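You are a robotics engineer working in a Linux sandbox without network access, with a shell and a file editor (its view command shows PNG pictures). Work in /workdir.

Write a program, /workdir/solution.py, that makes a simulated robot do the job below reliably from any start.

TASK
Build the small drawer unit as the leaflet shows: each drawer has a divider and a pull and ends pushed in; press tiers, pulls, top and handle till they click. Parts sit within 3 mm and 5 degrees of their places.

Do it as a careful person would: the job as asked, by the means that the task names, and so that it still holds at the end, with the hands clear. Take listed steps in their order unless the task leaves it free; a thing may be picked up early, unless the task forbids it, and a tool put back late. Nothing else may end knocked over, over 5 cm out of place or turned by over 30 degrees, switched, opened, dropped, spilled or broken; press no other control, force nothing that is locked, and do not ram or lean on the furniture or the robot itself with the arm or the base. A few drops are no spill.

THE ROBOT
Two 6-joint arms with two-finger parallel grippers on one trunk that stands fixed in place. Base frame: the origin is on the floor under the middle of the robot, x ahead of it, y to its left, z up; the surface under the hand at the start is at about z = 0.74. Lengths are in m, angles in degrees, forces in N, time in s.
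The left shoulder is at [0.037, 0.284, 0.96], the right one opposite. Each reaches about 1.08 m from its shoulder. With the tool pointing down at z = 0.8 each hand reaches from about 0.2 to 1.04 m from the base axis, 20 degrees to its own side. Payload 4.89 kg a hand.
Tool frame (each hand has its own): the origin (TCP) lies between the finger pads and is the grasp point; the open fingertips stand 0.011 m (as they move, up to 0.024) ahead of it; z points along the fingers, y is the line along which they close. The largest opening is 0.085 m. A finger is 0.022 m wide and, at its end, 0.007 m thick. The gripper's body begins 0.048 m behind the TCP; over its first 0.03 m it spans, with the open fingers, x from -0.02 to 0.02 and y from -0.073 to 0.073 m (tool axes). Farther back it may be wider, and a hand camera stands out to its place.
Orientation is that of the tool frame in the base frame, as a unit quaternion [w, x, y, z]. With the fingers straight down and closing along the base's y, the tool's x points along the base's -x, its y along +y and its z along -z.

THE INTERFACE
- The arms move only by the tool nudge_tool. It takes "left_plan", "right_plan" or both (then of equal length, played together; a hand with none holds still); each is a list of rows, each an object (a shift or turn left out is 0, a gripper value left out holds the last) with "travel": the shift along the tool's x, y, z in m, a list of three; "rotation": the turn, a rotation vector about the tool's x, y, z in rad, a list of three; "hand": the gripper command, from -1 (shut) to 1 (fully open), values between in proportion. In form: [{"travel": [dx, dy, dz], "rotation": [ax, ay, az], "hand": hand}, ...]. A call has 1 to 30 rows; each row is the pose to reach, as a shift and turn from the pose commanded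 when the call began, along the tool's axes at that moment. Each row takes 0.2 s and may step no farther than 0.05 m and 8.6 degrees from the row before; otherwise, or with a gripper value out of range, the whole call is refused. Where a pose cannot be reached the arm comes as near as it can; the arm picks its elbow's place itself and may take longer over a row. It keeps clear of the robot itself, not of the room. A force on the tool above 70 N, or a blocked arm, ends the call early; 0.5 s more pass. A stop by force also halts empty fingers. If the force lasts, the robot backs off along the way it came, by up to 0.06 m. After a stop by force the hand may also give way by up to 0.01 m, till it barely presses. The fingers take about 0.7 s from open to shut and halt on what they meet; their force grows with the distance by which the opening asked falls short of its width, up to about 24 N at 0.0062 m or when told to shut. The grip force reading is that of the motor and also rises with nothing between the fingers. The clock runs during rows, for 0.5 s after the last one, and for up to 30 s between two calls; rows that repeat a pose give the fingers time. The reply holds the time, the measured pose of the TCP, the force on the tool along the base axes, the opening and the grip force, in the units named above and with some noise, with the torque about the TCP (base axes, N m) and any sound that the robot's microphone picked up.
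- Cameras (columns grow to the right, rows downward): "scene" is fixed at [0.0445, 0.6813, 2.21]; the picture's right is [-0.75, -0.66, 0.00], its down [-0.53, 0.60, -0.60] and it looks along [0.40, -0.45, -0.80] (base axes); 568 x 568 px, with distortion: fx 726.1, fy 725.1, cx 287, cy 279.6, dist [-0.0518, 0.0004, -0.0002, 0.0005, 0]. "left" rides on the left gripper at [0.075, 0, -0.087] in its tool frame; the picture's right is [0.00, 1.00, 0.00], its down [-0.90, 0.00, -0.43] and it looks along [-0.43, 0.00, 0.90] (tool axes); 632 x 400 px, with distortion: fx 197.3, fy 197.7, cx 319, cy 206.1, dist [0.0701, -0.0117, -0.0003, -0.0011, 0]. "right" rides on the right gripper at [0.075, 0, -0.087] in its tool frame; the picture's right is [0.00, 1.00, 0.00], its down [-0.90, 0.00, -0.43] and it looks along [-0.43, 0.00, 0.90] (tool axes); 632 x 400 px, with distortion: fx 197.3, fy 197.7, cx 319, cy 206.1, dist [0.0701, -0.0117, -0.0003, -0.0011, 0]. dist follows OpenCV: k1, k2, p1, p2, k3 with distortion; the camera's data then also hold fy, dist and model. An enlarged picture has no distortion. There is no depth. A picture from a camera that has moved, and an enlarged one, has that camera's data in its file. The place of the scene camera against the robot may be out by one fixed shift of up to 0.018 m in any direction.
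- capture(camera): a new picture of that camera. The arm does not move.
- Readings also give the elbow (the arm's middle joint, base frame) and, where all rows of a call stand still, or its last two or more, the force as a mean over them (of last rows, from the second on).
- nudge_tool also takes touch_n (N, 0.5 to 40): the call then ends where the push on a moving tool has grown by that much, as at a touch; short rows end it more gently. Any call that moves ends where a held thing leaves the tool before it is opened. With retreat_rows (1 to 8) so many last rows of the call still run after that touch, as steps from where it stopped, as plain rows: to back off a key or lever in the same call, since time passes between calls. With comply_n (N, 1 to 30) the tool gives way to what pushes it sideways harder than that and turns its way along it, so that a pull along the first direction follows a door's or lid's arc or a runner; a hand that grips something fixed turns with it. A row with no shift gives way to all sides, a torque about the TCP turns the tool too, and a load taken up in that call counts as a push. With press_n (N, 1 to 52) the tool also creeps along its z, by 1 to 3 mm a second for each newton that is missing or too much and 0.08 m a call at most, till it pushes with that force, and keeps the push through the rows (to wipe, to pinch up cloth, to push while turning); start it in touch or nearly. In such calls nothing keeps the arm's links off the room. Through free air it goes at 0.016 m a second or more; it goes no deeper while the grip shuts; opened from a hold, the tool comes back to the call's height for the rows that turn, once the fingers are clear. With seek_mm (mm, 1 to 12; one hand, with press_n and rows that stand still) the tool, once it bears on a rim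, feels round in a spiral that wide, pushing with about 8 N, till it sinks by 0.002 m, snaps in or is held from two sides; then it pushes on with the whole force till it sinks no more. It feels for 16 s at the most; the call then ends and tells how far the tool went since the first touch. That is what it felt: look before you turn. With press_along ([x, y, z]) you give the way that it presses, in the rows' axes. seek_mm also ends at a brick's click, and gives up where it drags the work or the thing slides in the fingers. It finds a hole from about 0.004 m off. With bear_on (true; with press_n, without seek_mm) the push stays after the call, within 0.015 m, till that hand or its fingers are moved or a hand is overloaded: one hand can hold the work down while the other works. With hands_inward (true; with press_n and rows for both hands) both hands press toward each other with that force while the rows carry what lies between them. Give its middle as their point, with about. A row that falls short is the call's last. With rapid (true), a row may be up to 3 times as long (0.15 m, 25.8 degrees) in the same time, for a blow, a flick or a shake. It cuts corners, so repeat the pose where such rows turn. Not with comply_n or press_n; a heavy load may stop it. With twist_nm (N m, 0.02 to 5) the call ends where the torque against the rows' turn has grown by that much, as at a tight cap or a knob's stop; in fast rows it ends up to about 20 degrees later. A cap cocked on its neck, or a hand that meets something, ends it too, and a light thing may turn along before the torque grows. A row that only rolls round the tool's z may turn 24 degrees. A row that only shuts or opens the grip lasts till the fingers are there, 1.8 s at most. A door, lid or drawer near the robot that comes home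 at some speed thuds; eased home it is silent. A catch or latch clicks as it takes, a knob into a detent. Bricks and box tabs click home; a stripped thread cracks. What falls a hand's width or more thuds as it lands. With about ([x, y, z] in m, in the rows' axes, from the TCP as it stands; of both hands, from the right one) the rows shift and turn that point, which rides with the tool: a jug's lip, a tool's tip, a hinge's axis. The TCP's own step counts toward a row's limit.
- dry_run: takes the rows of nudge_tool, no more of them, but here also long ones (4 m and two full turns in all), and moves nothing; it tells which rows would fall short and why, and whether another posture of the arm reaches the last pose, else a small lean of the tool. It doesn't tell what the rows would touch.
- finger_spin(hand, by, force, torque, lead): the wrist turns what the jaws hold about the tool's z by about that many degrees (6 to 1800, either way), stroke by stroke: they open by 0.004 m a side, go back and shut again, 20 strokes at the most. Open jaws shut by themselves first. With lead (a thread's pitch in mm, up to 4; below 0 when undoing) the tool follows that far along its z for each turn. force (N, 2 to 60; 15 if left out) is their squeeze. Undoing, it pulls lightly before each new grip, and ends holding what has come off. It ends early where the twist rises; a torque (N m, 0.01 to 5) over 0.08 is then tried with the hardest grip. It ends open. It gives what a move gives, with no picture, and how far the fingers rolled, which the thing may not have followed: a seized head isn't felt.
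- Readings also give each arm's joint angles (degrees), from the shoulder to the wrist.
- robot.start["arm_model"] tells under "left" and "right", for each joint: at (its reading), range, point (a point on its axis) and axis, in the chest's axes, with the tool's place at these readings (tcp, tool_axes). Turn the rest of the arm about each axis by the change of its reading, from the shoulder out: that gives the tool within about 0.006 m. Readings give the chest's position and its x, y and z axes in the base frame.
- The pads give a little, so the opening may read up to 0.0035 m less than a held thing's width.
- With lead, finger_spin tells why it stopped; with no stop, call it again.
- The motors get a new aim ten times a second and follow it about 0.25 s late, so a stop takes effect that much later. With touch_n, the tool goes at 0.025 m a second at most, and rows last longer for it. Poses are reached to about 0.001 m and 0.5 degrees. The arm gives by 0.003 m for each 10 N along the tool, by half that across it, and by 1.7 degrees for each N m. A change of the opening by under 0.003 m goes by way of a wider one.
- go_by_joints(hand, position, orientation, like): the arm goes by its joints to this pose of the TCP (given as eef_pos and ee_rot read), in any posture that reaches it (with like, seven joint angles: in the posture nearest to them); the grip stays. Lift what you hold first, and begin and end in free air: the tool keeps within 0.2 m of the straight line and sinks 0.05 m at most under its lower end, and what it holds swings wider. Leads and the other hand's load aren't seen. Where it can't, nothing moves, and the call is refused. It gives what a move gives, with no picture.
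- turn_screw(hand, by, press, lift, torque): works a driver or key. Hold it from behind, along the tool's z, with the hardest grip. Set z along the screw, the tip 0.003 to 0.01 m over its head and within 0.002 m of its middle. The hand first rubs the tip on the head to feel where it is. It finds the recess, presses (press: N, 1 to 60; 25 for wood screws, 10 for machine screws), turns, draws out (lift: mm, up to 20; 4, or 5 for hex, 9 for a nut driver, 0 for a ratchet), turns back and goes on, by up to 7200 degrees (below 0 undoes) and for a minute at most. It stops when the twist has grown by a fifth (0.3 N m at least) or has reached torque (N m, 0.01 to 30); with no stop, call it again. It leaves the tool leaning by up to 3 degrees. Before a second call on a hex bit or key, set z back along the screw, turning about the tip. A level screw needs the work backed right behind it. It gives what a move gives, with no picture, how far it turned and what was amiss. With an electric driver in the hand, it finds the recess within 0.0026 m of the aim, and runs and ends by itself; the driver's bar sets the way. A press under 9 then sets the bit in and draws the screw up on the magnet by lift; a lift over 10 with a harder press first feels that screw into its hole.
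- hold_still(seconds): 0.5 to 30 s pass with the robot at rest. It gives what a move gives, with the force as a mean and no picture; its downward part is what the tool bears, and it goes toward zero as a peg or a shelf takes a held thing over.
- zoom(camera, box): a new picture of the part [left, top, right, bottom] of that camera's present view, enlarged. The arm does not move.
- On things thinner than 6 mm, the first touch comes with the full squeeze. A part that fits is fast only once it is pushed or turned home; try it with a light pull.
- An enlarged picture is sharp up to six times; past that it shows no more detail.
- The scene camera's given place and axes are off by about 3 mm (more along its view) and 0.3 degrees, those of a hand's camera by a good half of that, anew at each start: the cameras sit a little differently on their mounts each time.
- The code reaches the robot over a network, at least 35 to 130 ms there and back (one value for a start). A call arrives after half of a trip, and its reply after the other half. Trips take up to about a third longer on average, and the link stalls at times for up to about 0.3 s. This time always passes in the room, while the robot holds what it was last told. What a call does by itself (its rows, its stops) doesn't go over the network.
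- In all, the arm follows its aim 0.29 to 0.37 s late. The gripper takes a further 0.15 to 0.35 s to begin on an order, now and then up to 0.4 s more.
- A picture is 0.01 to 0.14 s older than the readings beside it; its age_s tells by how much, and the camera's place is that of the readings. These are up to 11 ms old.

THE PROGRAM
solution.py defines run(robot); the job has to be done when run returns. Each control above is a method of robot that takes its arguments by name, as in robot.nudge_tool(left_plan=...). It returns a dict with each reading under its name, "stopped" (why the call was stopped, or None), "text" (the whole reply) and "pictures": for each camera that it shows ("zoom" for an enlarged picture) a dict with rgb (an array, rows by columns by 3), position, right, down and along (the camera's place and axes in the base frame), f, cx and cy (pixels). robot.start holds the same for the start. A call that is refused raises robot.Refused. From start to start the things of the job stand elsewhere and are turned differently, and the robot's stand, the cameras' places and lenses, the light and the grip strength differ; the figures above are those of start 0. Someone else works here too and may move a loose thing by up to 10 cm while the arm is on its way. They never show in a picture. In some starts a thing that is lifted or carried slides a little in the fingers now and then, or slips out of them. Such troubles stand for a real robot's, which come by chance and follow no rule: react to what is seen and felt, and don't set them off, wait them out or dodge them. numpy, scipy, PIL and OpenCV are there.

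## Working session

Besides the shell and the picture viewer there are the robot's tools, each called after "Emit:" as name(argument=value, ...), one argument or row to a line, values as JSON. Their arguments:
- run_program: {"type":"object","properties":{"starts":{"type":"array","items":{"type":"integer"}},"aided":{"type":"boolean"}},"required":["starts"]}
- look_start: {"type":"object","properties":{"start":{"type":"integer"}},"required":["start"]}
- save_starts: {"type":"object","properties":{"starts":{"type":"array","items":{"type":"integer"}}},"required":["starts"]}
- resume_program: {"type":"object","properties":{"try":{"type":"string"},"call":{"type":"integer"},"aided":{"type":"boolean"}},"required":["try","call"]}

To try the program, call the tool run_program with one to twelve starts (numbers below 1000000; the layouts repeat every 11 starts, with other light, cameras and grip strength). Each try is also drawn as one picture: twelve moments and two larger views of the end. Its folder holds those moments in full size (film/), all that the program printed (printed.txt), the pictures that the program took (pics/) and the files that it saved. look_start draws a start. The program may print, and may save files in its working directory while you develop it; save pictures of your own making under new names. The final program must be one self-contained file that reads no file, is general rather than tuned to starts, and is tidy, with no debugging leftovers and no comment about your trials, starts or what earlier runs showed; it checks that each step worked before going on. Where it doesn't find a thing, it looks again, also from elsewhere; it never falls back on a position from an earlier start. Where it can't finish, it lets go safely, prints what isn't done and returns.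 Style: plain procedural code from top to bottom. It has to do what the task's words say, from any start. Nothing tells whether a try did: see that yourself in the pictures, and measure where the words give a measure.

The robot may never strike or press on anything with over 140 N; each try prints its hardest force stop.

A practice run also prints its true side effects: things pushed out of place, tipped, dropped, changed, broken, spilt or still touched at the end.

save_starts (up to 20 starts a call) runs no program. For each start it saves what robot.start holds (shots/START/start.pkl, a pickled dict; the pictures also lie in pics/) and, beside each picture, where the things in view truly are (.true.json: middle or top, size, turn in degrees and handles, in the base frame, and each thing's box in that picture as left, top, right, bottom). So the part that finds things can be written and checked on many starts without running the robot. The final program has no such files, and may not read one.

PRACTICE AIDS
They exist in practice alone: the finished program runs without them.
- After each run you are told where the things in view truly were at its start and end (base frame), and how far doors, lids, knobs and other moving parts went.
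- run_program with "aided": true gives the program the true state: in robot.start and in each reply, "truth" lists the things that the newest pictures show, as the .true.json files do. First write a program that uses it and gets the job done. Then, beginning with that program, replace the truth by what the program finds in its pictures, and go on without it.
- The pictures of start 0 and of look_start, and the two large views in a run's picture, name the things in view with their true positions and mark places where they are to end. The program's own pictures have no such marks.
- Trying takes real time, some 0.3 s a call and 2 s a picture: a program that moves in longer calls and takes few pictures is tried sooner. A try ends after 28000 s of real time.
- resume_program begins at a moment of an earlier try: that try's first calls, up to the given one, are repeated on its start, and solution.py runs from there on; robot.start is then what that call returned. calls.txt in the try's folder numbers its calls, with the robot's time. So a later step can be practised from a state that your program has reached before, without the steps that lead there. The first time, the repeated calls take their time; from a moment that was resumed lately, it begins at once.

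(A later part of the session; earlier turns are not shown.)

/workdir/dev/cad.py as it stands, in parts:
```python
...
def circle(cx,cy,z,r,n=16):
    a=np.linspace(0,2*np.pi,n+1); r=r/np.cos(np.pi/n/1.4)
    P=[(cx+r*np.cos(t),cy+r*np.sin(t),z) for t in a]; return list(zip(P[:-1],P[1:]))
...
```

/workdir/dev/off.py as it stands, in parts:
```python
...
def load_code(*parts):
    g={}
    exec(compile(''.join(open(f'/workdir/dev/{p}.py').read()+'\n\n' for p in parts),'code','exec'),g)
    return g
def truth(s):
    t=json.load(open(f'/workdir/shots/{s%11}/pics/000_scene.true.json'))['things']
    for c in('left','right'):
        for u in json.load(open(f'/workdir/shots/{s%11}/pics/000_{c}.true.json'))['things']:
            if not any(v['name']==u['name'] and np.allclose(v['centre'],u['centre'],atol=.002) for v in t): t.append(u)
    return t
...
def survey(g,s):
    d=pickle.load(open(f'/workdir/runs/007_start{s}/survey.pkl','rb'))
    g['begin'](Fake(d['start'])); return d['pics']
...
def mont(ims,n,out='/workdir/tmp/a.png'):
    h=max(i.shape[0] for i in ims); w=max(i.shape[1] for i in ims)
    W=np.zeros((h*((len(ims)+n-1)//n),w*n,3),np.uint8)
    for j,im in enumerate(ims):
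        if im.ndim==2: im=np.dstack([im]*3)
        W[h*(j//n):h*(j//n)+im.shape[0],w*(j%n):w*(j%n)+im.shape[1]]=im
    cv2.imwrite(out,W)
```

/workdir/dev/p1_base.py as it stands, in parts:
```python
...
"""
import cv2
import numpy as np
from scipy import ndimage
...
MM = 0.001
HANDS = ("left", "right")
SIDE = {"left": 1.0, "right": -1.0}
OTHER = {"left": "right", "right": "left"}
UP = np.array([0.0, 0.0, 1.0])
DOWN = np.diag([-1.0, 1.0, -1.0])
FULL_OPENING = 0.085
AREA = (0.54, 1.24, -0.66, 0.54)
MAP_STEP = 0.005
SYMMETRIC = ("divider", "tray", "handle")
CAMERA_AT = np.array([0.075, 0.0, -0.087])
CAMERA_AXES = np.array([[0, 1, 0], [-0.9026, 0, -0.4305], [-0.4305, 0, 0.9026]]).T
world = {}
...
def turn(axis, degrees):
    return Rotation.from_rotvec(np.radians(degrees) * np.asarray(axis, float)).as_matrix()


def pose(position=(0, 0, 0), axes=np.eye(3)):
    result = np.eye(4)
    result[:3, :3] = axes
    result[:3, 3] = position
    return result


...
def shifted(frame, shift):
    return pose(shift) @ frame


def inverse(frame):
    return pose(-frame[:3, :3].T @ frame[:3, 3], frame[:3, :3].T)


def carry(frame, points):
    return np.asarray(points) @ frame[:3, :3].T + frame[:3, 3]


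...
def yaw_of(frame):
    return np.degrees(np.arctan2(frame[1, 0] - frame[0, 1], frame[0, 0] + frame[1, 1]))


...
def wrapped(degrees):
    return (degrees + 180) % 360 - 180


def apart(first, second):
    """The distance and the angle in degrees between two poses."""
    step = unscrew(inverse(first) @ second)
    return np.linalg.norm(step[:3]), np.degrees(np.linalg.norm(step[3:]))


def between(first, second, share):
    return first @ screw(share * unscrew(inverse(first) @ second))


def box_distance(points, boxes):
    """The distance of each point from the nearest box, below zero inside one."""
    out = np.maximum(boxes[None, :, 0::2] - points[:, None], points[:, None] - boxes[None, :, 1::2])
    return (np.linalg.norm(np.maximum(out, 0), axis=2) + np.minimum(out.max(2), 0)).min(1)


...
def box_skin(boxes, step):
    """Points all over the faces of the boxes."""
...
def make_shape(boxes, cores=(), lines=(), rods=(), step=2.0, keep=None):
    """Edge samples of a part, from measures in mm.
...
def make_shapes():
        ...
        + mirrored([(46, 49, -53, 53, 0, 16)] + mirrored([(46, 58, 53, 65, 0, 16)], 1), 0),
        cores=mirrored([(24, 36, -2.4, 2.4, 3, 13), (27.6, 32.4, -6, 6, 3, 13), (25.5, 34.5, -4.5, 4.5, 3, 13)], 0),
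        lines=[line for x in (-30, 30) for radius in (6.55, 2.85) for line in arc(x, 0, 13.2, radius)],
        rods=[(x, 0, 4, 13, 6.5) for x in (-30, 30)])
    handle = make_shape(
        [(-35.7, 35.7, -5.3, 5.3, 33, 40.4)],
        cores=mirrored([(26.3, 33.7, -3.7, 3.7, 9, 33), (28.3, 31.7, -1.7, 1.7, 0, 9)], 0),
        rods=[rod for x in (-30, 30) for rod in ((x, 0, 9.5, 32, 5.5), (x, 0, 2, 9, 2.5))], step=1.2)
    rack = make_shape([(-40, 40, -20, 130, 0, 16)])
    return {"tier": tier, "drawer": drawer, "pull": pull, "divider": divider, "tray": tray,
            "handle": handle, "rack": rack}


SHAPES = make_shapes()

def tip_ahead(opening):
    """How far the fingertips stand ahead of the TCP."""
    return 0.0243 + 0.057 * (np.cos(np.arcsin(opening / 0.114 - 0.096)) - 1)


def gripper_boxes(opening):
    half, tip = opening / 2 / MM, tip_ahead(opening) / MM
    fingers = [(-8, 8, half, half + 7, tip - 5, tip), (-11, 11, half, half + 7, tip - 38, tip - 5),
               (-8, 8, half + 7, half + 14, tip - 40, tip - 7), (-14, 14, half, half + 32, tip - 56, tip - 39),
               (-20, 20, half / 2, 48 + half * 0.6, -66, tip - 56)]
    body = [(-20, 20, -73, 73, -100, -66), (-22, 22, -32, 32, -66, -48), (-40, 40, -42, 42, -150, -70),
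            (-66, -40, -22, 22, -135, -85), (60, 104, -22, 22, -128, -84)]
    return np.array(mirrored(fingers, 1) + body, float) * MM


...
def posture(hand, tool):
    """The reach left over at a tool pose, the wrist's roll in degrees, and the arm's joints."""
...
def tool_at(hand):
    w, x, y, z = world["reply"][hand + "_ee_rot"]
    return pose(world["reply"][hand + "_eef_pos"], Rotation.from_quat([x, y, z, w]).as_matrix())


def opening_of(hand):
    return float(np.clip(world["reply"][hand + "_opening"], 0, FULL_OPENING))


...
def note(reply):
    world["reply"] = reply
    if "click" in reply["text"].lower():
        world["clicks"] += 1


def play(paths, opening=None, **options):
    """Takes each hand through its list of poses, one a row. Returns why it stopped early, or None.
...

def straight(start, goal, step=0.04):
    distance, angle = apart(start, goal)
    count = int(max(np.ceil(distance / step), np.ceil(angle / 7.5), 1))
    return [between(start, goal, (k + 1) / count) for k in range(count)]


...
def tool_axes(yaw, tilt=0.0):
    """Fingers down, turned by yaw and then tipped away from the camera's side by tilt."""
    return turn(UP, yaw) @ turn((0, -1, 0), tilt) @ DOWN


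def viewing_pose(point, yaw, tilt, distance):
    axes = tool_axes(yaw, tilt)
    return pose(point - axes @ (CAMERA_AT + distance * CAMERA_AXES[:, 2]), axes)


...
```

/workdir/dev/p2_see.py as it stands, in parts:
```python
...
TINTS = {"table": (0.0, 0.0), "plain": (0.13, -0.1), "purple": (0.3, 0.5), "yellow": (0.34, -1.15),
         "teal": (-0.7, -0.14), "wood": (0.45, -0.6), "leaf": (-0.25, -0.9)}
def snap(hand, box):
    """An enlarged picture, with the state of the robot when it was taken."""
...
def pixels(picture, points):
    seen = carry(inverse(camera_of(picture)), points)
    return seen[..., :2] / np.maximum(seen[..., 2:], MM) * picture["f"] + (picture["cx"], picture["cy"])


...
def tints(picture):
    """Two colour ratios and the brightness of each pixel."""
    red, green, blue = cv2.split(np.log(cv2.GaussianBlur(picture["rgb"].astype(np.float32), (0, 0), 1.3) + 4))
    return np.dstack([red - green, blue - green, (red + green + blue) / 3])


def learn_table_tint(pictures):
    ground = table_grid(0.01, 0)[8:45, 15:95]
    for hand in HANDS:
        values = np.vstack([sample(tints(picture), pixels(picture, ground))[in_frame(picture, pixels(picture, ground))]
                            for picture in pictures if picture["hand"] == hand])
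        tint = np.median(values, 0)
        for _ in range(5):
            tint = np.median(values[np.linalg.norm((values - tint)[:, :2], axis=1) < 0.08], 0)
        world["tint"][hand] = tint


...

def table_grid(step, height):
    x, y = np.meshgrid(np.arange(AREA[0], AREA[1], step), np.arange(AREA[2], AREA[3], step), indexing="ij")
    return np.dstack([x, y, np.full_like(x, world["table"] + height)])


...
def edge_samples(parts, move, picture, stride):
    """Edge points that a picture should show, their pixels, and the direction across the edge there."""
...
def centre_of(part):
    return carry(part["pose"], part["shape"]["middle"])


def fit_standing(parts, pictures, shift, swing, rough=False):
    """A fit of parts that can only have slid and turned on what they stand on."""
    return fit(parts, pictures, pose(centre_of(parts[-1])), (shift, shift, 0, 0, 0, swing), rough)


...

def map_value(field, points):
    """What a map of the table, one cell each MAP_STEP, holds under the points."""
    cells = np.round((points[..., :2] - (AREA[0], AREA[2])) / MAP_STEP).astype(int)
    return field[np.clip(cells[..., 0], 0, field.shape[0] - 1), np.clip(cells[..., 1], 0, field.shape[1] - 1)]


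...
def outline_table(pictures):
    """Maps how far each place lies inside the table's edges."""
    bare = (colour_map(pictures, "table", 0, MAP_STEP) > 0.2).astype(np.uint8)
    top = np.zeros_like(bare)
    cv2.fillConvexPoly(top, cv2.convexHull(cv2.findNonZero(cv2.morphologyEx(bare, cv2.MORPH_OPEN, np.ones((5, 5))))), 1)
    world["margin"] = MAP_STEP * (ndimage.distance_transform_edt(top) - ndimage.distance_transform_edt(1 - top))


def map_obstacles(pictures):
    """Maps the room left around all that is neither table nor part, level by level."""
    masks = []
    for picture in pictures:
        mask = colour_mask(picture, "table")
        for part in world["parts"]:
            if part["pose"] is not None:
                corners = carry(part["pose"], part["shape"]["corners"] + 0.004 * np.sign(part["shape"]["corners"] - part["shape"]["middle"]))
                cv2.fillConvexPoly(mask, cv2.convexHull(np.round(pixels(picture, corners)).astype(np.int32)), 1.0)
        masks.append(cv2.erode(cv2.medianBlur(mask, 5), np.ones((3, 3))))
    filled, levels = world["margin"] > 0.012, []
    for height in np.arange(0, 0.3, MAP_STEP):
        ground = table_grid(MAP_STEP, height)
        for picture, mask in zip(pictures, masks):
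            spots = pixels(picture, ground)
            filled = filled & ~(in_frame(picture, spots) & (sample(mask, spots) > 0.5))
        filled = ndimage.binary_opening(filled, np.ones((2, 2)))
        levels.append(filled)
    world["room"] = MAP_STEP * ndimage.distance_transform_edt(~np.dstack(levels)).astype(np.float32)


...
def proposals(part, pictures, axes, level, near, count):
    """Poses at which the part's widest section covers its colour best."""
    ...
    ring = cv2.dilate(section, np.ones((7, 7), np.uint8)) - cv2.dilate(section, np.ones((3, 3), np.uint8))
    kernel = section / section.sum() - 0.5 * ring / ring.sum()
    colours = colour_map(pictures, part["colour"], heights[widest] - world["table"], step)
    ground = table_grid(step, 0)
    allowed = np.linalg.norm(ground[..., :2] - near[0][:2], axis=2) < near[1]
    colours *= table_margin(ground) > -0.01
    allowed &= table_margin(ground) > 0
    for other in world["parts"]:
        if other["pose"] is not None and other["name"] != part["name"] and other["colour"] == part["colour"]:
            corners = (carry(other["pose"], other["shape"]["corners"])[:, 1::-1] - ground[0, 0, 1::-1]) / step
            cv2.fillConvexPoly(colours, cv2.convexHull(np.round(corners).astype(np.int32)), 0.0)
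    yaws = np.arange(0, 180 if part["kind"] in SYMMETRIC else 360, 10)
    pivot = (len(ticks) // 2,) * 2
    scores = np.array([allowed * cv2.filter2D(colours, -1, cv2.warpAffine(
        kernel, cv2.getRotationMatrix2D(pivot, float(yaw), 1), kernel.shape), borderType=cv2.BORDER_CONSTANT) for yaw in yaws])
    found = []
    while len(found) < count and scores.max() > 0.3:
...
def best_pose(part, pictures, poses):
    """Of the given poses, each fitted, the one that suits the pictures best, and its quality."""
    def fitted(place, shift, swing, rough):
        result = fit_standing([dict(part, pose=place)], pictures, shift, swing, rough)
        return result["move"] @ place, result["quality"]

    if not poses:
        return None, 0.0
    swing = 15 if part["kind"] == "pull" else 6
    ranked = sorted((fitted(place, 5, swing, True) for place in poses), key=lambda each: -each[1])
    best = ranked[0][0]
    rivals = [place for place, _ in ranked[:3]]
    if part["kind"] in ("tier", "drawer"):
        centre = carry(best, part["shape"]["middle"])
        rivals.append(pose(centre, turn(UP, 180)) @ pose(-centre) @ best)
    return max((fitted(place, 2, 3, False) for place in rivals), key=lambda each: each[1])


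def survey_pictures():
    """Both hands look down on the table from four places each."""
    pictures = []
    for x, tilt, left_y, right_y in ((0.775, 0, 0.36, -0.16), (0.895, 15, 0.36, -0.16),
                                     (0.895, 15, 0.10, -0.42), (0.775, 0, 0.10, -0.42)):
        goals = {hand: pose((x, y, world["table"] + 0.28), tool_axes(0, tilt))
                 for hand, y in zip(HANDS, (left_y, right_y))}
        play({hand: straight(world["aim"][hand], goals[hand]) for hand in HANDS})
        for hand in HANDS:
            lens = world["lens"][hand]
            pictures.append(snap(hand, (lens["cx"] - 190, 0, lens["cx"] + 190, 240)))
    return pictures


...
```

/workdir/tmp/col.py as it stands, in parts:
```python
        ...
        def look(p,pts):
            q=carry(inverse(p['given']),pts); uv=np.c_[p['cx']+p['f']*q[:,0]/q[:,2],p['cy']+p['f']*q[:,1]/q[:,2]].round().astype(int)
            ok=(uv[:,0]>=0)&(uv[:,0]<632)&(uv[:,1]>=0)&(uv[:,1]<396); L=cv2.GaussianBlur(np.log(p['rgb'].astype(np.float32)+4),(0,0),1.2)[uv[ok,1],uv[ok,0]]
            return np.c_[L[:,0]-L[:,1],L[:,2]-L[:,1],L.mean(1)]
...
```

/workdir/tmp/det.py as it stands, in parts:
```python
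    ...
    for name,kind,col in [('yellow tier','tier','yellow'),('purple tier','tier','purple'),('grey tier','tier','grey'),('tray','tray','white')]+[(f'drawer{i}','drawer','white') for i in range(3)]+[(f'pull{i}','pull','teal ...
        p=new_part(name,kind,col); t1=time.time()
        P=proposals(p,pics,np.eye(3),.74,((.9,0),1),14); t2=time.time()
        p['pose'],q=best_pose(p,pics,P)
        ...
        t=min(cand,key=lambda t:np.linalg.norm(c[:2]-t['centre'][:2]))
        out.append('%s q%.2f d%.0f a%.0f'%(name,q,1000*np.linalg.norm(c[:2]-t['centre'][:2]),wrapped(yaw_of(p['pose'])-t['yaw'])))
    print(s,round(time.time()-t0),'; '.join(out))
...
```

View /workdir/tmp/a.png

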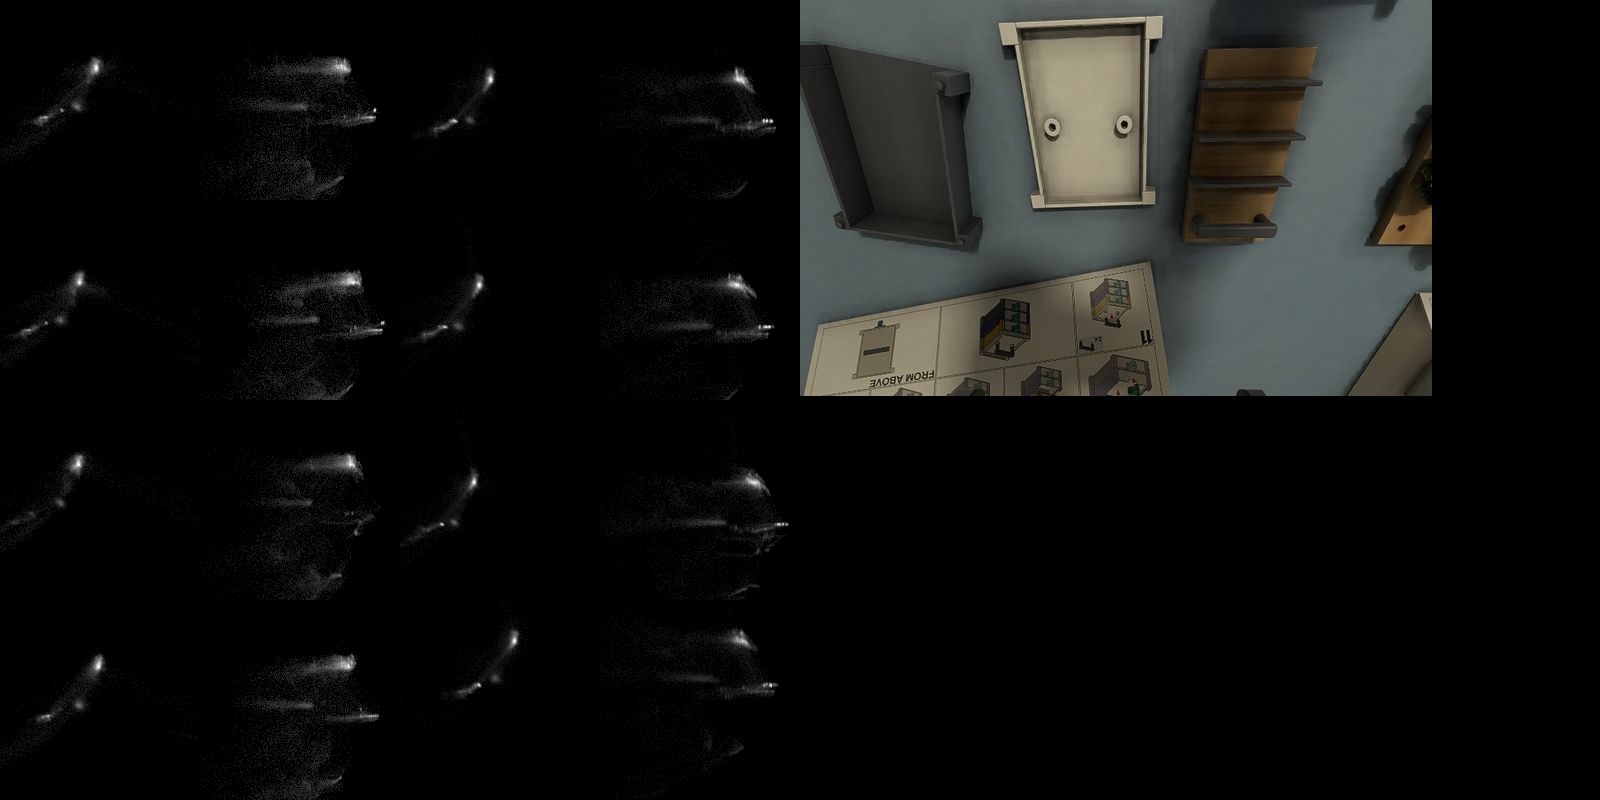

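```bash
cd /workdir; python - <<'E'
s=open('dev/p2_see.py').read()
a=s.index('        tint = np.median(values, 0)'); b=s.index('def table_grid')
s=s[:a]+'''        counts, reds, blues = np.histogram2d(values[:, 0], values[:, 1], np.arange(-0.5, 0.5, 0.01))
        red, blue = np.unravel_index(ndimage.gaussian_filter(counts, 2).argmax(), counts.shape)
        world["tint"][hand] = np.median(values[np.hypot(values[:, 0] - reds[red], values[:, 1] - blues[blue]) < 0.04], 0)


def colour_mask(picture, colour):
    if "masks" not in picture:
        values = tints(picture) - world["tint"][picture["hand"]].astype(np.float32)
        nearest = np.argmin([np.hypot(values[..., 0] - a, values[..., 1] - b) for a, b in TINTS.values()], axis=0)
        masks = {name: nearest == index for index, name in enumerate(TINTS)}
        black = masks["table"] & (values[..., 2] < -1.15)
        masks["table"] &= ~black
        light = values[..., 2] - cv2.blur(values[..., 2] * masks["table"], (99, 99)) / (
            cv2.blur(masks["table"].astype(np.float32), (99, 99)) + 0.02)
        masks["grey"] = black | masks["plain"] & (light < 0.15)
        masks["white"] = masks["plain"] & (light > -0.4)
        masks["yellow"] |= masks["wood"]
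        masks["wood"] |= masks["grey"]
        picture["masks"] = masks
    return picture["masks"][colour].astype(np.float32)


'''+s[b:]
s=s.replace(''' and other["colour"] == part["colour"]:''',''' and other["kind"] != "rack":''')
s=s.replace('''cv2.erode(cv2.medianBlur(mask, 5), np.ones((3, 3))))''','''cv2.erode(cv2.morphologyEx(cv2.medianBlur(mask, 5), cv2.MORPH_OPEN, np.ones((9, 9))), np.ones((3, 3))))''')
s=s.replace('''    if part["kind"] in ("tier", "drawer"):
        centre''','''    if part["kind"] in ("tier", "drawer", "rack"):
        centre''')
open('dev/p2_see.py','w').write(s)
s=open('dev/p1_base.py').read()
s=s.replace('''    rack = make_shape([(-40, 40, -20, 130, 0, 16)])
''','''    rack = make_shape([(-40, 40, -20, 130, 0, 16)])
    stocked = make_shape([(-40, 40, -20, 130, 0, 16)] + [(-41.8, 41.8, y - 1.45, y + 1.45, 16, 36) for y in (0, 35, 70)])
''').replace('"rack": rack}','"rack": rack, "stocked rack": stocked}')
open('dev/p1_base.py','w').write(s)
s=open('tmp/det.py').read()
s=s.replace("t1=time.time()","t1=time.time()\n        if kind=='rack': p['shape']=SHAPES['stocked rack']")
s=s.replace("out.append('%s q%.2f d%.0f a%.0f'%(name,","out.append('%s q%.2f d%.0f a%.0f'%(name[:2],")
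open('tmp/det.py','w').write(s)
E
(OMP_NUM_THREADS=1 python tmp/det.py 0 1 2 3 4 5 > tmp/o1 &  OMP_NUM_THREADS=1 python tmp/det.py 6 7 8 9 10 > tmp/o2; wait); cat tmp/o1 tmp/o2
```

```text
0 25 ye q0.51 d3 a1; pu q0.42 d3 a0; gr q0.31 d3 a-0; tr q0.47 d4 a0; dr q0.75 d1 a-0; dr q0.66 d0 a0; dr q0.57 d0 a0; pu q0.64 d2 a0; pu q0.48 d2 a-1; pu q0.40 d1 a-0; ra q0.48 d3 a0
1 28 ye q0.64 d3 a0; pu q0.54 d3 a-0; gr q0.39 d3 a0; tr q0.61 d3 a0; dr q0.59 d2 a1; dr q0.58 d2 a0; dr q0.54 d2 a-0; pu q0.42 d3 a-0; pu q0.41 d1 a0; pu q0.37 d4 a5; ra q0.65 d3 a-0
2 32 ye q0.63 d1 a0; pu q0.57 d2 a-0; gr q0.46 d2 a-0; tr q0.61 d3 a180; dr q0.60 d3 a-0; dr q0.52 d6 a0; dr q0.48 d4 a-0; pu q0.40 d3 a0; pu q0.34 d4 a-1; pu q0.32 d3 a-2; ra q0.69 d2 a-0
3 28 ye q0.57 d2 a0; pu q0.51 d2 a-1; gr q0.39 d3 a-0; tr q0.57 d2 a-0; dr q0.63 d4 a0; dr q0.63 d4 a-1; dr q0.60 d4 a-1; pu q0.55 d3 a0; pu q0.51 d3 a0; pu q0.45 d3 a0; ra q0.56 d2 a-0
4 29 ye q0.52 d4 a0; pu q0.50 d4 a-0; gr q0.33 d4 a0; tr q0.53 d5 a-0; dr q0.59 d3 a1; dr q0.50 d3 a1; dr q0.48 d3 a-0; pu q0.60 d2 a1; pu q0.42 d3 a1; pu q0.37 d3 a1; ra q0.61 d4 a0
5 25 ye q0.54 d3 a0; pu q0.51 d4 a-0; gr q0.40 d4 a0; tr q0.54 d4 a-0; dr q0.71 d1 a-0; dr q0.70 d2 a0; dr q0.48 d1 a0; pu q0.51 d2 a0; pu q0.48 d2 a0; pu q0.46 d1 a-0; ra q0.63 d4 a0
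6 27 ye q0.49 d2 a-0; pu q0.36 d2 a0; gr q0.34 d2 a-0; tr q0.55 d2 a-180; dr q0.69 d2 a-0; dr q0.67 d2 a-0; dr q0.58 d2 a0; pu q0.50 d3 a-0; pu q0.47 d2 a-0; pu q0.40 d3 a1; ra q0.46 d2 a-0
7 29 ye q0.60 d2 a-0; pu q0.31 d2 a1; gr q0.35 d2 a-1; tr q0.56 d2 a-0; dr q0.71 d1 a-0; dr q0.60 d2 a0; dr q0.55 d1 a0; pu q0.52 d1 a-0; pu q0.46 d2 a1; pu q0.43 d2 a-1; ra q0.52 d2 a0
8 30 ye q0.52 d1 a0; pu q0.46 d1 a-0; gr q0.46 d2 a-0; tr q0.61 d2 a0; dr q0.83 d3 a0; dr q0.74 d3 a-0; dr q0.68 d2 a-0; pu q0.63 d3 a1; pu q0.62 d1 a-0; pu q0.48 d3 a-0; ra q0.60 d2 a0
9 26 ye q0.57 d3 a-1; pu q0.34 d5 a-0; gr q0.37 d2 a0; tr q0.54 d3 a-180; dr q0.75 d3 a0; dr q0.68 d3 a-0; dr q0.67 d3 a0; pu q0.60 d3 a0; pu q0.59 d3 a-0; pu q0.59 d3 a-1; ra q0.46 d3 a0
10 29 ye q0.52 d2 a-0; pu q0.50 d1 a0; gr q0.34 d2 a-0; tr q0.56 d1 a-180; dr q0.73 d1 a-0; dr q0.68 d2 a-0; dr q0.63 d2 a-0; pu q0.57 d2 a-0; pu q0.55 d2 a1; pu q0.36 d2 a-1; ra q0.64 d0 a0
```

```bash
cd /workdir; python - <<'E'
s=open('dev/p2_see.py').read()
i=s.index('def survey_pictures')
s=s[:i]+'''def look(hand, parts, border=0.012):
    """An enlarged picture of the parts, where they are thought to be."""
    lens, tool = world["lens"][hand], tool_at(hand)
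    corners = np.vstack([carry(part["pose"], widened(part["shape"], border)) for part in parts])
    seen = carry(inverse(tool @ pose(CAMERA_AT, CAMERA_AXES)), corners)
    spots = seen[:, :2] / np.maximum(seen[:, 2:], 0.02) * lens["f"] + (lens["cx"], lens["cy"])
    whole = np.array(lens["rgb"].shape[1::-1])
    low, high = np.clip(spots.min(0), 0, whole), np.clip(spots.max(0), 0, whole)
    size = whole * np.clip(((high - low) / whole).max(), 0.2, 1)
    corner = np.clip((low + high - size) / 2, 0, whole - size)
    return snap(hand, np.r_[corner, corner + size])


def calibrate(pictures):
    """Finds how the cameras really sit on the hands, and the table's height, from parts seen from many sides."""
    parts = [part for part in world["parts"] if part["kind"] in ("tier", "drawer", "tray") and part["pose"] is not None]
    units = np.r_[[2 * MM] * 3, [np.radians(0.2)] * 3]

    def moves(values):
        world["mount"] = {hand: units * values[6 * k:6 * k + 6] for k, hand in enumerate(HANDS)}
        return [pose(centre_of(part) + MM * np.r_[x, y, values[12]], turn(UP, yaw)) @ pose(-centre_of(part))
                for part, (x, y, yaw) in zip(parts, values[13:].reshape(-1, 3))]

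    def misfit(values, pairs):
        tried = moves(values)
        return np.concatenate([values[:12], 0.1 * values[12:]] + [
            ((pixels(picture, carry(tried[index], points[::3])) - spots[::3]) * across[::3]).sum(1)
            for index, (picture, points, spots, across) in pairs])

    for shift in (3.0, 1.0):
        pairs = []
        for index, part in enumerate(parts):
            for picture in pictures:
                result = fit_standing([part], [picture], shift, shift / 3)
                if result["edges"] > 0.4 and len(result["pairs"][0][1]) > 150:
                    pairs.append((index, result["pairs"][0]))
        guess = np.r_[world["mount"]["left"] / units, world["mount"]["right"] / units, np.zeros(1 + 3 * len(parts))]
        values = least_squares(misfit, guess, loss="soft_l1", f_scale=0.4, max_nfev=12, args=(pairs,)).x
        for part, move in zip(parts, moves(values)):
            part["pose"] = move @ part["pose"]
        world["table"] += values[12] * MM
'''
s=s.replace('''carry(part["pose"], part["shape"]["corners"] + 0.004 * np.sign(part["shape"]["corners"] - part["shape"]["middle"]))''','''carry(part["pose"], widened(part["shape"], 0.004))''')
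open('dev/p2_see.py','w').write(s)
s=open('dev/p1_base.py').read()
s=s.replace('''def tip_ahead(''','''def widened(shape, border):
    return shape["corners"] + border * np.sign(shape["corners"] - shape["middle"])


def tip_ahead(''')
s=s.replace("body = [(-20, 20, -73, 73, -100, -66),","body = [(-20, 20, -64 - half / 4, 64 + half / 4, -100, -66),")
s=s.replace('''    world["reply"] = reply
''','''    world["reply"] = reply
    for hand, part in world["held"].items():
        if part is not None:
            part["pose"] = tool_at(hand) @ part["grip"]
''')
s=s.replace("import cv2\n","import functools\n\nimport cv2\n")
open('dev/p1_base.py','w').write(s)
E
cat > dev/p3_move.py <<'E'
# ------------------------------------------------------------ keeping clear

@functools.lru_cache(maxsize=None)
def gripper_skin(millimetres):
    """Points on the gripper at an opening, and the extra room that each of them needs."""
    boxes = gripper_boxes(millimetres * MM)
    is_tip = np.isin(np.arange(len(boxes)), (0, 1, 2, 5, 6, 7))
    tips, rest = box_skin(boxes[is_tip], 0.006), box_skin(boxes[~is_tip], 0.016)
    return np.vstack([tips, rest]), np.r_[np.zeros(len(tips)), np.full(len(rest), 0.005)]


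def others_than(*parts):
    return [other for other in world["parts"] if other["pose"] is not None
            and all(other["name"] != part["name"] for part in parts if part is not None)]


def gap_to_parts(points, parts, within=0.03):
    gaps = np.full(len(points), within)
    for part in parts:
        local = carry(inverse(part["pose"]), points)
        near = ((local > part["shape"]["low"] - within) & (local < part["shape"]["high"] + within)).all(1)
        if near.any():
            gaps[near] = np.minimum(gaps[near], box_distance(local[near], part["shape"]["boxes"]))
    return gaps


def gap_to_room(points):
    """The distance from what stands on the table and is no part."""
    levels = np.clip((points[:, 2] - world["table"]) / MAP_STEP, 0, world["room"].shape[2] - 1).astype(int)
    return map_value(world["room"], points, levels) - 0.008


def arm_balls(hand, tool):
    """The arm and its hand as balls: their middles and radii."""
    joints = posture(hand, tool)[2]
    links = [np.linspace(a, b, count) for a, b, count in zip(joints, joints[1:], (8, 3, 3, 3))]
    radii = np.r_[[0.05] * 8, [0.06] * 6, [0.045] * 3, 0.075, 0.035, 0.04]
    return np.vstack(links + [carry(tool, [(0, 0, -0.07), (0, 0, -0.005), (0.082, 0, -0.106)])]), radii


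def clearance(hand, tool, opening, parts, load=None):
    """How near the hand, its arm and its load come to the table, the room and the given parts."""
    points, extra = gripper_skin(round(opening / MM))
    if load is not None:
        points = np.vstack([points, carry(load["grip"], load["shape"]["skin"])])
        extra = np.r_[extra, np.zeros(len(points) - len(extra))]
    points = carry(tool, points)
    gaps = np.minimum(np.minimum(points[:, 2] - world["table"], gap_to_room(points)), gap_to_parts(points, parts))
    middles, radii = (each[:-3] for each in arm_balls(hand, tool))
    arm = np.minimum(np.minimum(middles[:, 2] - world["table"], gap_to_room(middles)), gap_to_parts(middles, parts, 0.1))
    return min((gaps - extra).min(), (arm - radii).min())


def gap_between_arms(hand, tool, other_tool):
    balls = []
    for each, frame in ((hand, tool), (OTHER[hand], other_tool)):
        middles, radii = arm_balls(each, frame)
        load = world["held"][each]
        if load is not None:
            skin = carry(frame @ load["grip"], load["shape"]["skin"][::7])
            middles, radii = np.vstack([middles, skin]), np.r_[radii, np.full(len(skin), 0.01)]
        balls.append((middles, radii))
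    (first, first_radii), (second, second_radii) = balls
    return (np.linalg.norm(first[:, None] - second, axis=2) - first_radii[:, None] - second_radii).min()


def strain(hand, tool):
    """A cost that rises toward the arm's limits, and is endless beyond them."""
    spare, roll, _ = posture(hand, tool)
    if spare < LEAST_SPARE or spare > 0.5 or abs(roll) > 165:
        return np.inf
    return max(0, 0.04 - spare) / 0.02 + max(0, abs(roll) - 100) / 100


# ------------------------------------------------------------------ routes

def lean_and_yaw(tool):
    """A tool's turn as a lean, a rotation vector that is level, after a yaw."""
    axis = np.cross(-UP, tool[:3, 2])
    lean = axis / (np.linalg.norm(axis) + 1e-12) * np.arccos(np.clip(-tool[2, 2], -1, 1))
    return lean, yaw_of(Rotation.from_rotvec(-lean).as_matrix() @ tool[:3, :3] @ DOWN)


def swing(hand, start, goal):
    """Rows along a straight line, with the wrist rolling the way that keeps it inside its range."""
    (start_lean, start_yaw), (goal_lean, goal_yaw) = lean_and_yaw(start), lean_and_yaw(goal)
    options = []
    for yaw in wrapped(goal_yaw - start_yaw) + np.array([0, -360, 360]):
        angle = np.hypot(yaw, np.degrees(np.linalg.norm(goal_lean - start_lean)))
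        count = int(max(np.ceil(apart(start, goal)[0] / 0.04), np.ceil(angle / 7.5), 1))
        path = [pose(start[:3, 3] + share * (goal[:3, 3] - start[:3, 3]),
                     Rotation.from_rotvec(start_lean + share * (goal_lean - start_lean)).as_matrix()
                     @ tool_axes(start_yaw + share * yaw)) for share in np.arange(1, count + 1) / count]
        options.append((np.abs(np.diff([posture(hand, tool)[1] for tool in [start] + path])).max() > 180, abs(yaw), path))
        if not options[-1][0]:
            break
    return min(options, key=lambda option: option[:2])[2]


def within_reach(hand, tool):
    out = np.r_[tool[:2, 3] - world["arms"][hand]["base"][:2], 0]
    return shifted(tool, out / np.linalg.norm(out) * min(0, 1.1 * (posture(hand, tool)[0] - 0.9 * LEAST_SPARE)))


def route(hand, goal, opening):
    """The lowest path up, across and down to the goal that keeps clear of everything, or None."""
    start, load = world["aim"][hand], world["held"][hand]
    parts = others_than(load)
    needs = [min(0.012, clearance(hand, end, opening, parts, load) - 0.002) for end in (start, goal)]
    lowest = min(start[2, 3], goal[2, 3])
    for height in (lowest, *(max(start[2, 3], goal[2, 3]) + np.array([0, 0.025, 0.05, 0.08, 0.12, 0.17, 0.23]))):
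        tops = [within_reach(hand, shifted(end, max(0, height - end[2, 3]) * UP)) for end in (start, goal)]
        legs = [straight(start, tops[0]), [within_reach(hand, tool) for tool in swing(hand, *tops)], straight(tops[1], goal)]
        path, last = [], start
        for tool in sum(legs, []):
            if apart(last, tool)[0] > 0.2 * MM or apart(last, tool)[1] > 0.05:
                path += straight(last, tool, 0.048, 8.3)
                last = tool
        checks = [start] + path
        checks = checks[1:] + [between(a, b, 0.5) for a, b in zip(checks, checks[1:])]
        if all(clearance(hand, tool, opening, parts, load) >= min(
                need + 0.3 * np.linalg.norm((tool - end)[:2, 3]) + 0.002 * max(0, apart(tool, end)[1] - 2)
                for need, end in zip(needs + [0.012], (start, goal, tool))) for tool in checks):
            return path[:-1] + [between(([start] + path)[-2], goal, 0.8), goal] if path else [goal]
    return None


def resting_tool(hand):
    return pose((0.6, 0.42 * SIDE[hand], world["table"] + 0.3), tool_axes(0))


def travel(hand, goal, opening=None):
    """Takes a hand to a pose in free air; the other hand gives way first if it has to."""
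    other = OTHER[hand]
    path = route(hand, goal, max(opening_of(hand), opening or 0))
    if path is None:
        raise RuntimeError("no free way for the %s hand" % hand)
    if min(gap_between_arms(hand, tool, world["aim"][other]) for tool in path) < 0.03:
        retreat = route(other, resting_tool(other), opening_of(other))
        if retreat is None or play({other: retreat}):
            raise RuntimeError("the %s hand could not give way" % other)
    stopped = play({hand: path}, opening)
    if stopped:
        raise RuntimeError("the %s hand was stopped on its way: %s" % (hand, stopped))


def watch(hand, parts, distance=0.32):
    """Takes a hand's camera to where it sees the parts well, clear of the other hand."""
    point = np.mean([centre_of(part) for part in parts], axis=0)
    other = OTHER[hand]
    lens = {"hand": hand, "f": 200.0, "cx": 316, "cy": 200, "rgb": np.zeros((400, 632))}
    options = []
    for tilt in (25, 0):
        for yaw in range(0, 360, 30):
            tool = viewing_pose(point, yaw, tilt, distance)
            if (np.isinf(strain(hand, tool)) or gap_between_arms(hand, tool, world["aim"][other]) < 0.05
                    or clearance(hand, tool, opening_of(hand), others_than()) < 0.015):
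                continue
            view = dict(lens, given=tool @ pose(CAMERA_AT, CAMERA_AXES),
                        grippers=[(tool, opening_of(hand)), (world["aim"][other], opening_of(other))])
            shares = [len(edge_samples([part], np.eye(4), view, 4)[0]) * 4 / len(part["shape"]["points"]) for part in parts]
            shift, angle = apart(world["aim"][hand], tool)
            options.append((0.3 * shift + 0.001 * angle + 0.2 * strain(hand, tool) - 0.004 * tilt
                            - 0.3 * np.log(np.array(shares) + 0.02).mean(), tool))
    if options:
        travel(hand, min(options, key=lambda option: option[0])[1])
    return bool(options)


# ------------------------------------------------------------------ grasps

def pinch_sites(kind):
    """Where fingertips may close on an upright part: their middle in mm, the axis they close along, the width, a cost."""
    sites = {
        "tier": [((side * 47.5, y, 18), 0, 3, abs(y) / 30) for side in (-1, 1) for y in (4, -16, 24)]
        + [((x, 63.5, 18), 1, 3, 0.3 + abs(x) / 30) for x in (0, -20, 20)],
        "drawer": [((x, -61.8, 7), 1, 2.4, abs(x) / 30) for x in (0, -24, 24)]
        + [((x, 61.8, 10), 1, 2.4, 1 + abs(x) / 30) for x in (0, -20, 20)]
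        + [((side * 43.8, y, 10), 0, 2.4, abs(y) / 30) for side in (-1, 1) for y in (-10, -30, 34)],
        "pull": [((0, 0, 3), 1, 24, 0), ((0, -9.5, 3), 0, 13.3, 2), ((0, 7, 3), 0, 31.8, 1)],
        "divider": [((x, 0, 14), 1, 2.9, abs(x) / 15) for x in (0, -12, 12, -22, 22)],
        "tray": [((x, side * 63.5, 5), 1, 3, abs(x) / 30) for side in (-1, 1) for x in (0, -20, 20)]
        + [((side * 47.5, y, 5), 0, 3, abs(y) / 40) for side in (-1, 1) for y in (-22, 22)],
        "handle": [((x, 0, 27), 1, 10.6, abs(x) / 15) for x in (0, -12, 12)] + [((0, 0, 26), 0, 71.4, 1.5)]}
    return sites[kind]


@functools.lru_cache(maxsize=None)
def grasps_of(kind):
    """The tool poses, in the part's frame, at which the fingers fit round a pinch site."""
    grasps = []
    for point, axis, width, cost in pinch_sites(kind):
        opening = min(FULL_OPENING, (width + 11) * MM)
        for yaw in (0, 180):
            for tilt in range(-60, 61, 5):
                axes = tool_axes(yaw + (90 if axis == 0 else 0), tilt)
                tip = np.array(point) * MM + UP * 0.009 * abs(np.sin(np.radians(tilt)))
                tool = pose(tip - axes[:, 2] * tip_ahead(width * MM), axes)
                points, extra = gripper_skin(round(opening / MM))
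                if (box_distance(carry(tool, points), SHAPES[kind]["boxes"]) - extra / 2).min() > 0.0012:
                    grasps.append({"tool": tool, "width": width * MM, "opening": opening, "tilt": abs(tilt),
                                   "cost": cost + abs(tilt) / 12})
    return grasps


def lifted(part, place, tool):
    """The tool straight above, with its fingertips over the part at that place and over all loose parts."""
    top = max(carry(place, part["shape"]["corners"])[:, 2].max() + 0.012, world["table"] + 0.068)
    return shifted(tool, UP * max(0.02, top - carry(tool, gripper_skin(20)[0])[:, 2].min()))


def can_reach(hand, part, place, grasp, parts):
    """Whether the open hand gets down to its grasp on a part at that place, and up again."""
    tool = place @ grasp["tool"]
    top = lifted(part, place, tool)
    return all(clearance(hand, between(tool, top, share), grasp["opening"], parts) > 0.0018 for share in (0, 0.3, 0.6, 1))


def ranked_grasps(part, hands, steepest):
    """The grasps that the arms can make on a part where it stands, with their costs."""
    options = []
    for hand in hands:
        for grasp in grasps_of(part["kind"]):
            tool = part["pose"] @ grasp["tool"]
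            cost = grasp["cost"] + max(strain(hand, tool), strain(hand, shifted(tool, 0.07 * UP)))
            if grasp["tilt"] <= steepest and cost < np.inf:
                options.append((cost + 2 * max(0, -SIDE[hand] * tool[1, 3]), hand, grasp))
    return sorted(options, key=lambda option: option[0])


def plan_move(part, places, hands=HANDS, steepest=60, on_the_way=np.eye(4)):
    """The best hand, grasp and place for taking a part to one of the places, or None."""
    options = []
    for cost, hand, grasp in ranked_grasps(part, hands, steepest):
        for place in places:
            tool = place @ grasp["tool"]
            total = cost + max(strain(hand, tool), strain(hand, shifted(place @ on_the_way @ grasp["tool"], 0.06 * UP)))
            if total < np.inf:
                options.append((total + apart(tool, part["pose"] @ grasp["tool"])[1] / 400, hand, grasp, place))
    parts, free = others_than(part), {}
    for cost, hand, grasp, place in sorted(options, key=lambda option: option[0]):
        if (hand, id(grasp)) not in free:
            free[hand, id(grasp)] = can_reach(hand, part, part["pose"], grasp, parts)
        if free[hand, id(grasp)] and all(can_reach(hand, part, each, grasp, parts) for each in (place, place @ on_the_way)):
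            return {"hand": hand, "grasp": grasp, "place": place, "cost": cost}
    return None
E
python - <<'E'
s=open('/workdir/dev/p2_see.py').read()
s=s.replace('def map_value(field, points):','def map_value(field, points, *levels):')
s=s.replace('return field[np.clip(cells[..., 0], 0, field.shape[0] - 1), np.clip(cells[..., 1], 0, field.shape[1] - 1)]','return field[(np.clip(cells[..., 0], 0, field.shape[0] - 1), np.clip(cells[..., 1], 0, field.shape[1] - 1), *levels)]')
open('/workdir/dev/p2_see.py','w').write(s)
s=open('/workdir/dev/p1_base.py').read()
s=s.replace('''def straight(start, goal, step=0.04):
    distance, angle = apart(start, goal)
    count = int(max(np.ceil(distance / step), np.ceil(angle / 7.5), 1))''','''def straight(start, goal, step=0.04, degrees=7.5):
    distance, angle = apart(start, goal)
    count = int(max(np.ceil(distance / step), np.ceil(angle / degrees), 1))''')
s=s.replace('MAP_STEP =','LEAST_SPARE = 0.004\nMAP_STEP =')
open('/workdir/dev/p1_base.py','w').write(s)
E
cat > dev/p4_find.py <<'E'
# -------------------------------------------------------------- the survey

def new_part(name, kind, colour):
    part = {"name": name, "kind": kind, "colour": colour, "shape": SHAPES[kind], "pose": None, "placed": False}
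    world["parts"].append(part)
    return part


def named(name):
    return next(part for part in world["parts"] if part["name"] == name)


def overview(stops):
    """Both hands take a picture at each stop: x, the left and the right y, height, yaw and tilt."""
    pictures = []
    for x, left_y, right_y, height, yaw, tilt in stops:
        paths = {hand: swing(hand, world["aim"][hand], pose((x, y, world["table"] + height), tool_axes(yaw * SIDE[hand], tilt)))
                 for hand, y in zip(HANDS, (left_y, right_y))}
        if play(paths):
            raise RuntimeError("the hands were stopped during the survey")
        for hand in HANDS:
            lens = world["lens"][hand]
            pictures.append(snap(hand, (lens["cx"] - 190, 0, lens["cx"] + 190, 240)))
    return pictures


def find(part, pictures, near=((0.9, 0.0), 1.0)):
    """Looks for an upright part on the table. Returns whether it was found."""
    poses = proposals(part, pictures, np.eye(3), world["table"], near, 12)
    place, quality = best_pose(part, pictures, poses)
    if quality > 0.25:
        part["pose"] = place
    return quality > 0.25


def find_racked(pictures):
    """The dividers stand in the rack's slots, and the handle in its holes or on top of it."""
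    rack = named("rack")
    for index, part in enumerate(part for part in world["parts"] if part["kind"] == "divider"):
        part["pose"] = rack["pose"] @ pose((0, 0.035 * index, 0.006))
    handle = named("handle")
    seat = rack["pose"] @ pose((0, 0.107, 0.007))
    poses = [seat] + proposals(handle, pictures, np.eye(3), world["table"] + 0.016, (seat[:3, 3], 0.06), 8)
    handle["pose"], quality = best_pose(handle, pictures, poses)
    return quality


def find_all(pictures):
    learn_table_tint(pictures)
    outline_table(pictures)
    for name, colour in (("yellow tier", "yellow"), ("purple tier", "purple"), ("grey tier", "grey")):
        new_part(name, "tier", colour)
    new_part("top tray", "tray", "white")
    for kind, colour in (("drawer", "white"), ("pull", "teal")):
        for number in (1, 2, 3):
            new_part("%s %d" % (kind, number), kind, colour)
    for part in world["parts"]:
        find(part, pictures)
    rack = new_part("rack", "rack", "wood")
    rack["shape"] = SHAPES["stocked rack"]
    find(rack, pictures)
    rack["shape"] = SHAPES["rack"]
    for number in (1, 2, 3):
        new_part("divider %d" % number, "divider", "grey")
    new_part("handle", "handle", "grey")
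    return find_racked(pictures)
E
cat > tmp/det2.py <<'E'
import sys,time; sys.path.insert(0,'dev')
from off import *
g=load_code('p1_base','p2_see','p3_move','p4_find'); globals().update(g)
for s in map(int,sys.argv[1:]):
    pics=survey(g,s); t0=time.time(); q=find_all(pics); t1=time.time(); calibrate(pics); t2=time.time(); map_obstacles(pics)
    t=[t for t in truth(s) if 'handle' in t['name']][0]; h=named('handle')
    print(s,'handle q%.2f'%q,np.round(1000*(centre_of(h)-t['centre'])),round(wrapped(yaw_of(h['pose'])-t['yaw'])),'table %.4f'%world['table'],[np.round(m*np.r_[[1000]*3,[57.3]*3],2).tolist() for m in world['mount'].values()],round(t1-t0),round(t2-t1))
    pickle.dump({k:v for k,v in world.items() if k!='robot'},open(f'tmp/w{s}.pkl','wb'))
E
(OMP_NUM_THREADS=1 python tmp/det2.py 0 1 2 3 4 5 > tmp/o1 &  OMP_NUM_THREADS=1 python tmp/det2.py 6 7 8 9 10 > tmp/o2; wait); cat tmp/o1 tmp/o2
cat > tmp/lay.py <<'E'
import sys,time; sys.path.insert(0,'dev')
from off import *
g=load_code('p1_base','p2_see','p3_move','p4_find'); globals().update(g)
mont([plan_view(g,pickle.load(open(f'tmp/w{s}.pkl','rb')),str(s)) for s in range(11)],3)
E
cat >> dev/off.py <<'E'
def plan_view(g,w,title='',extra=(),k=380):
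    A=g['AREA']; h=(w['room']==0).sum(2)
    im=np.dstack([np.clip(h*3+(h>0)*40,0,255),(w['margin']>0)*70,(w['margin']>0)*70]).astype(np.uint8)
    im=cv2.resize(im,None,fx=k*.005,fy=k*.005,interpolation=cv2.INTER_NEAREST)
    C=dict(yellow=(0,220,220),purple=(220,0,160),grey=(170,170,170),white=(255,255,255),teal=(120,220,0),wood=(0,110,200))
    def px(P): return np.round((P[:,1::-1]-(A[2],A[0]))*k*4).astype(np.int32)
    for p in list(w['parts'])+list(extra):
        if p['pose'] is None: continue
        c=C.get(p['colour'],(0,0,255))
        cv2.polylines(im,[cv2.convexHull(px(g['carry'](p['pose'],p['shape']['corners'])))],True,c,1,cv2.LINE_AA,2)
        if p['kind'] in('tier','drawer','pull'): cv2.polylines(im,[px(g['carry'](p['pose'],[(0,0,0),(0,-.04,0)]))],False,c,1,cv2.LINE_AA,2)
    for y in(-.42,.42): cv2.circle(im,tuple(map(int,px(np.array([[.06,y,0]]))[0])),int(.925*k*4),(0,160,0),1,cv2.LINE_AA,2)
    cv2.putText(im,title,(3,18),0,.6,(0,0,255),2); return im
E
python tmp/lay.py
```

```text
0 handle q0.38 [-1. -1.  0.] 0 table 0.7396 [[0.85, -0.84, 3.73, -0.09, 0.03, 0.01], [-1.84, 0.46, 0.09, -0.05, 0.05, 0.18]] 29 8
1 handle q0.42 [-4.  0.  0.] 0 table 0.7399 [[0.65, 2.5, 1.83, -0.11, -0.08, 0.15], [-0.73, 2.21, -1.03, -0.27, -0.0, 0.18]] 31 8
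2 handle q0.48 [-0. -2.  0.] 0 table 0.7392 [[-0.3, 0.37, 1.76, 0.18, 0.07, 0.02], [0.23, -1.64, 4.05, 0.03, 0.13, 0.13]] 28 6
3 handle q0.44 [-1. -1.  0.] -1 table 0.7396 [[0.84, 0.73, 1.91, -0.01, 0.06, -0.26], [-0.6, 1.47, 0.57, -0.14, -0.11, -0.18]] 23 6
4 handle q0.53 [-4.  2.  0.] 179 table 0.7392 [[-1.49, 4.56, 1.44, -0.1, 0.14, 0.06], [0.9, 3.26, -0.7, -0.23, -0.06, 0.24]] 30 9
5 handle q0.49 [-1. -4.  0.] 0 table 0.7399 [[1.58, 1.31, 0.17, 0.08, 0.05, 0.05], [-2.55, -0.93, -1.42, -0.1, 0.01, -0.09]] 29 5
6 handle q0.30 [ 0. -2.  0.] 0 table 0.7391 [[0.68, -0.53, -2.74, 0.05, 0.03, 0.13], [-0.49, 0.29, 0.4, -0.11, 0.11, -0.04]] 28 7
7 handle q0.33 [-2. -1.  0.] -1 table 0.7403 [[0.48, 0.94, -3.3, -0.12, 0.03, 0.31], [-0.11, 0.75, -1.82, 0.14, 0.02, -0.05]] 32 8
8 handle q0.47 [-1.  2.  0.] 1 table 0.7406 [[0.45, 2.44, -1.38, 0.01, 0.05, 0.25], [-0.43, 2.27, 0.08, 0.04, -0.03, -0.12]] 28 6
9 handle q0.46 [ 1. -2.  0.] -179 table 0.7389 [[0.22, 0.42, -3.22, 0.12, 0.07, 0.2], [-0.15, -0.86, 1.29, -0.01, 0.2, 0.06]] 24 4
10 handle q0.46 [-1.  1.  0.] 0 table 0.7390 [[-0.04, 2.55, 1.6, 0.09, -0.27, -0.01], [0.19, 0.7, 0.11, -0.09, 0.09, -0.05]] 28 7
```

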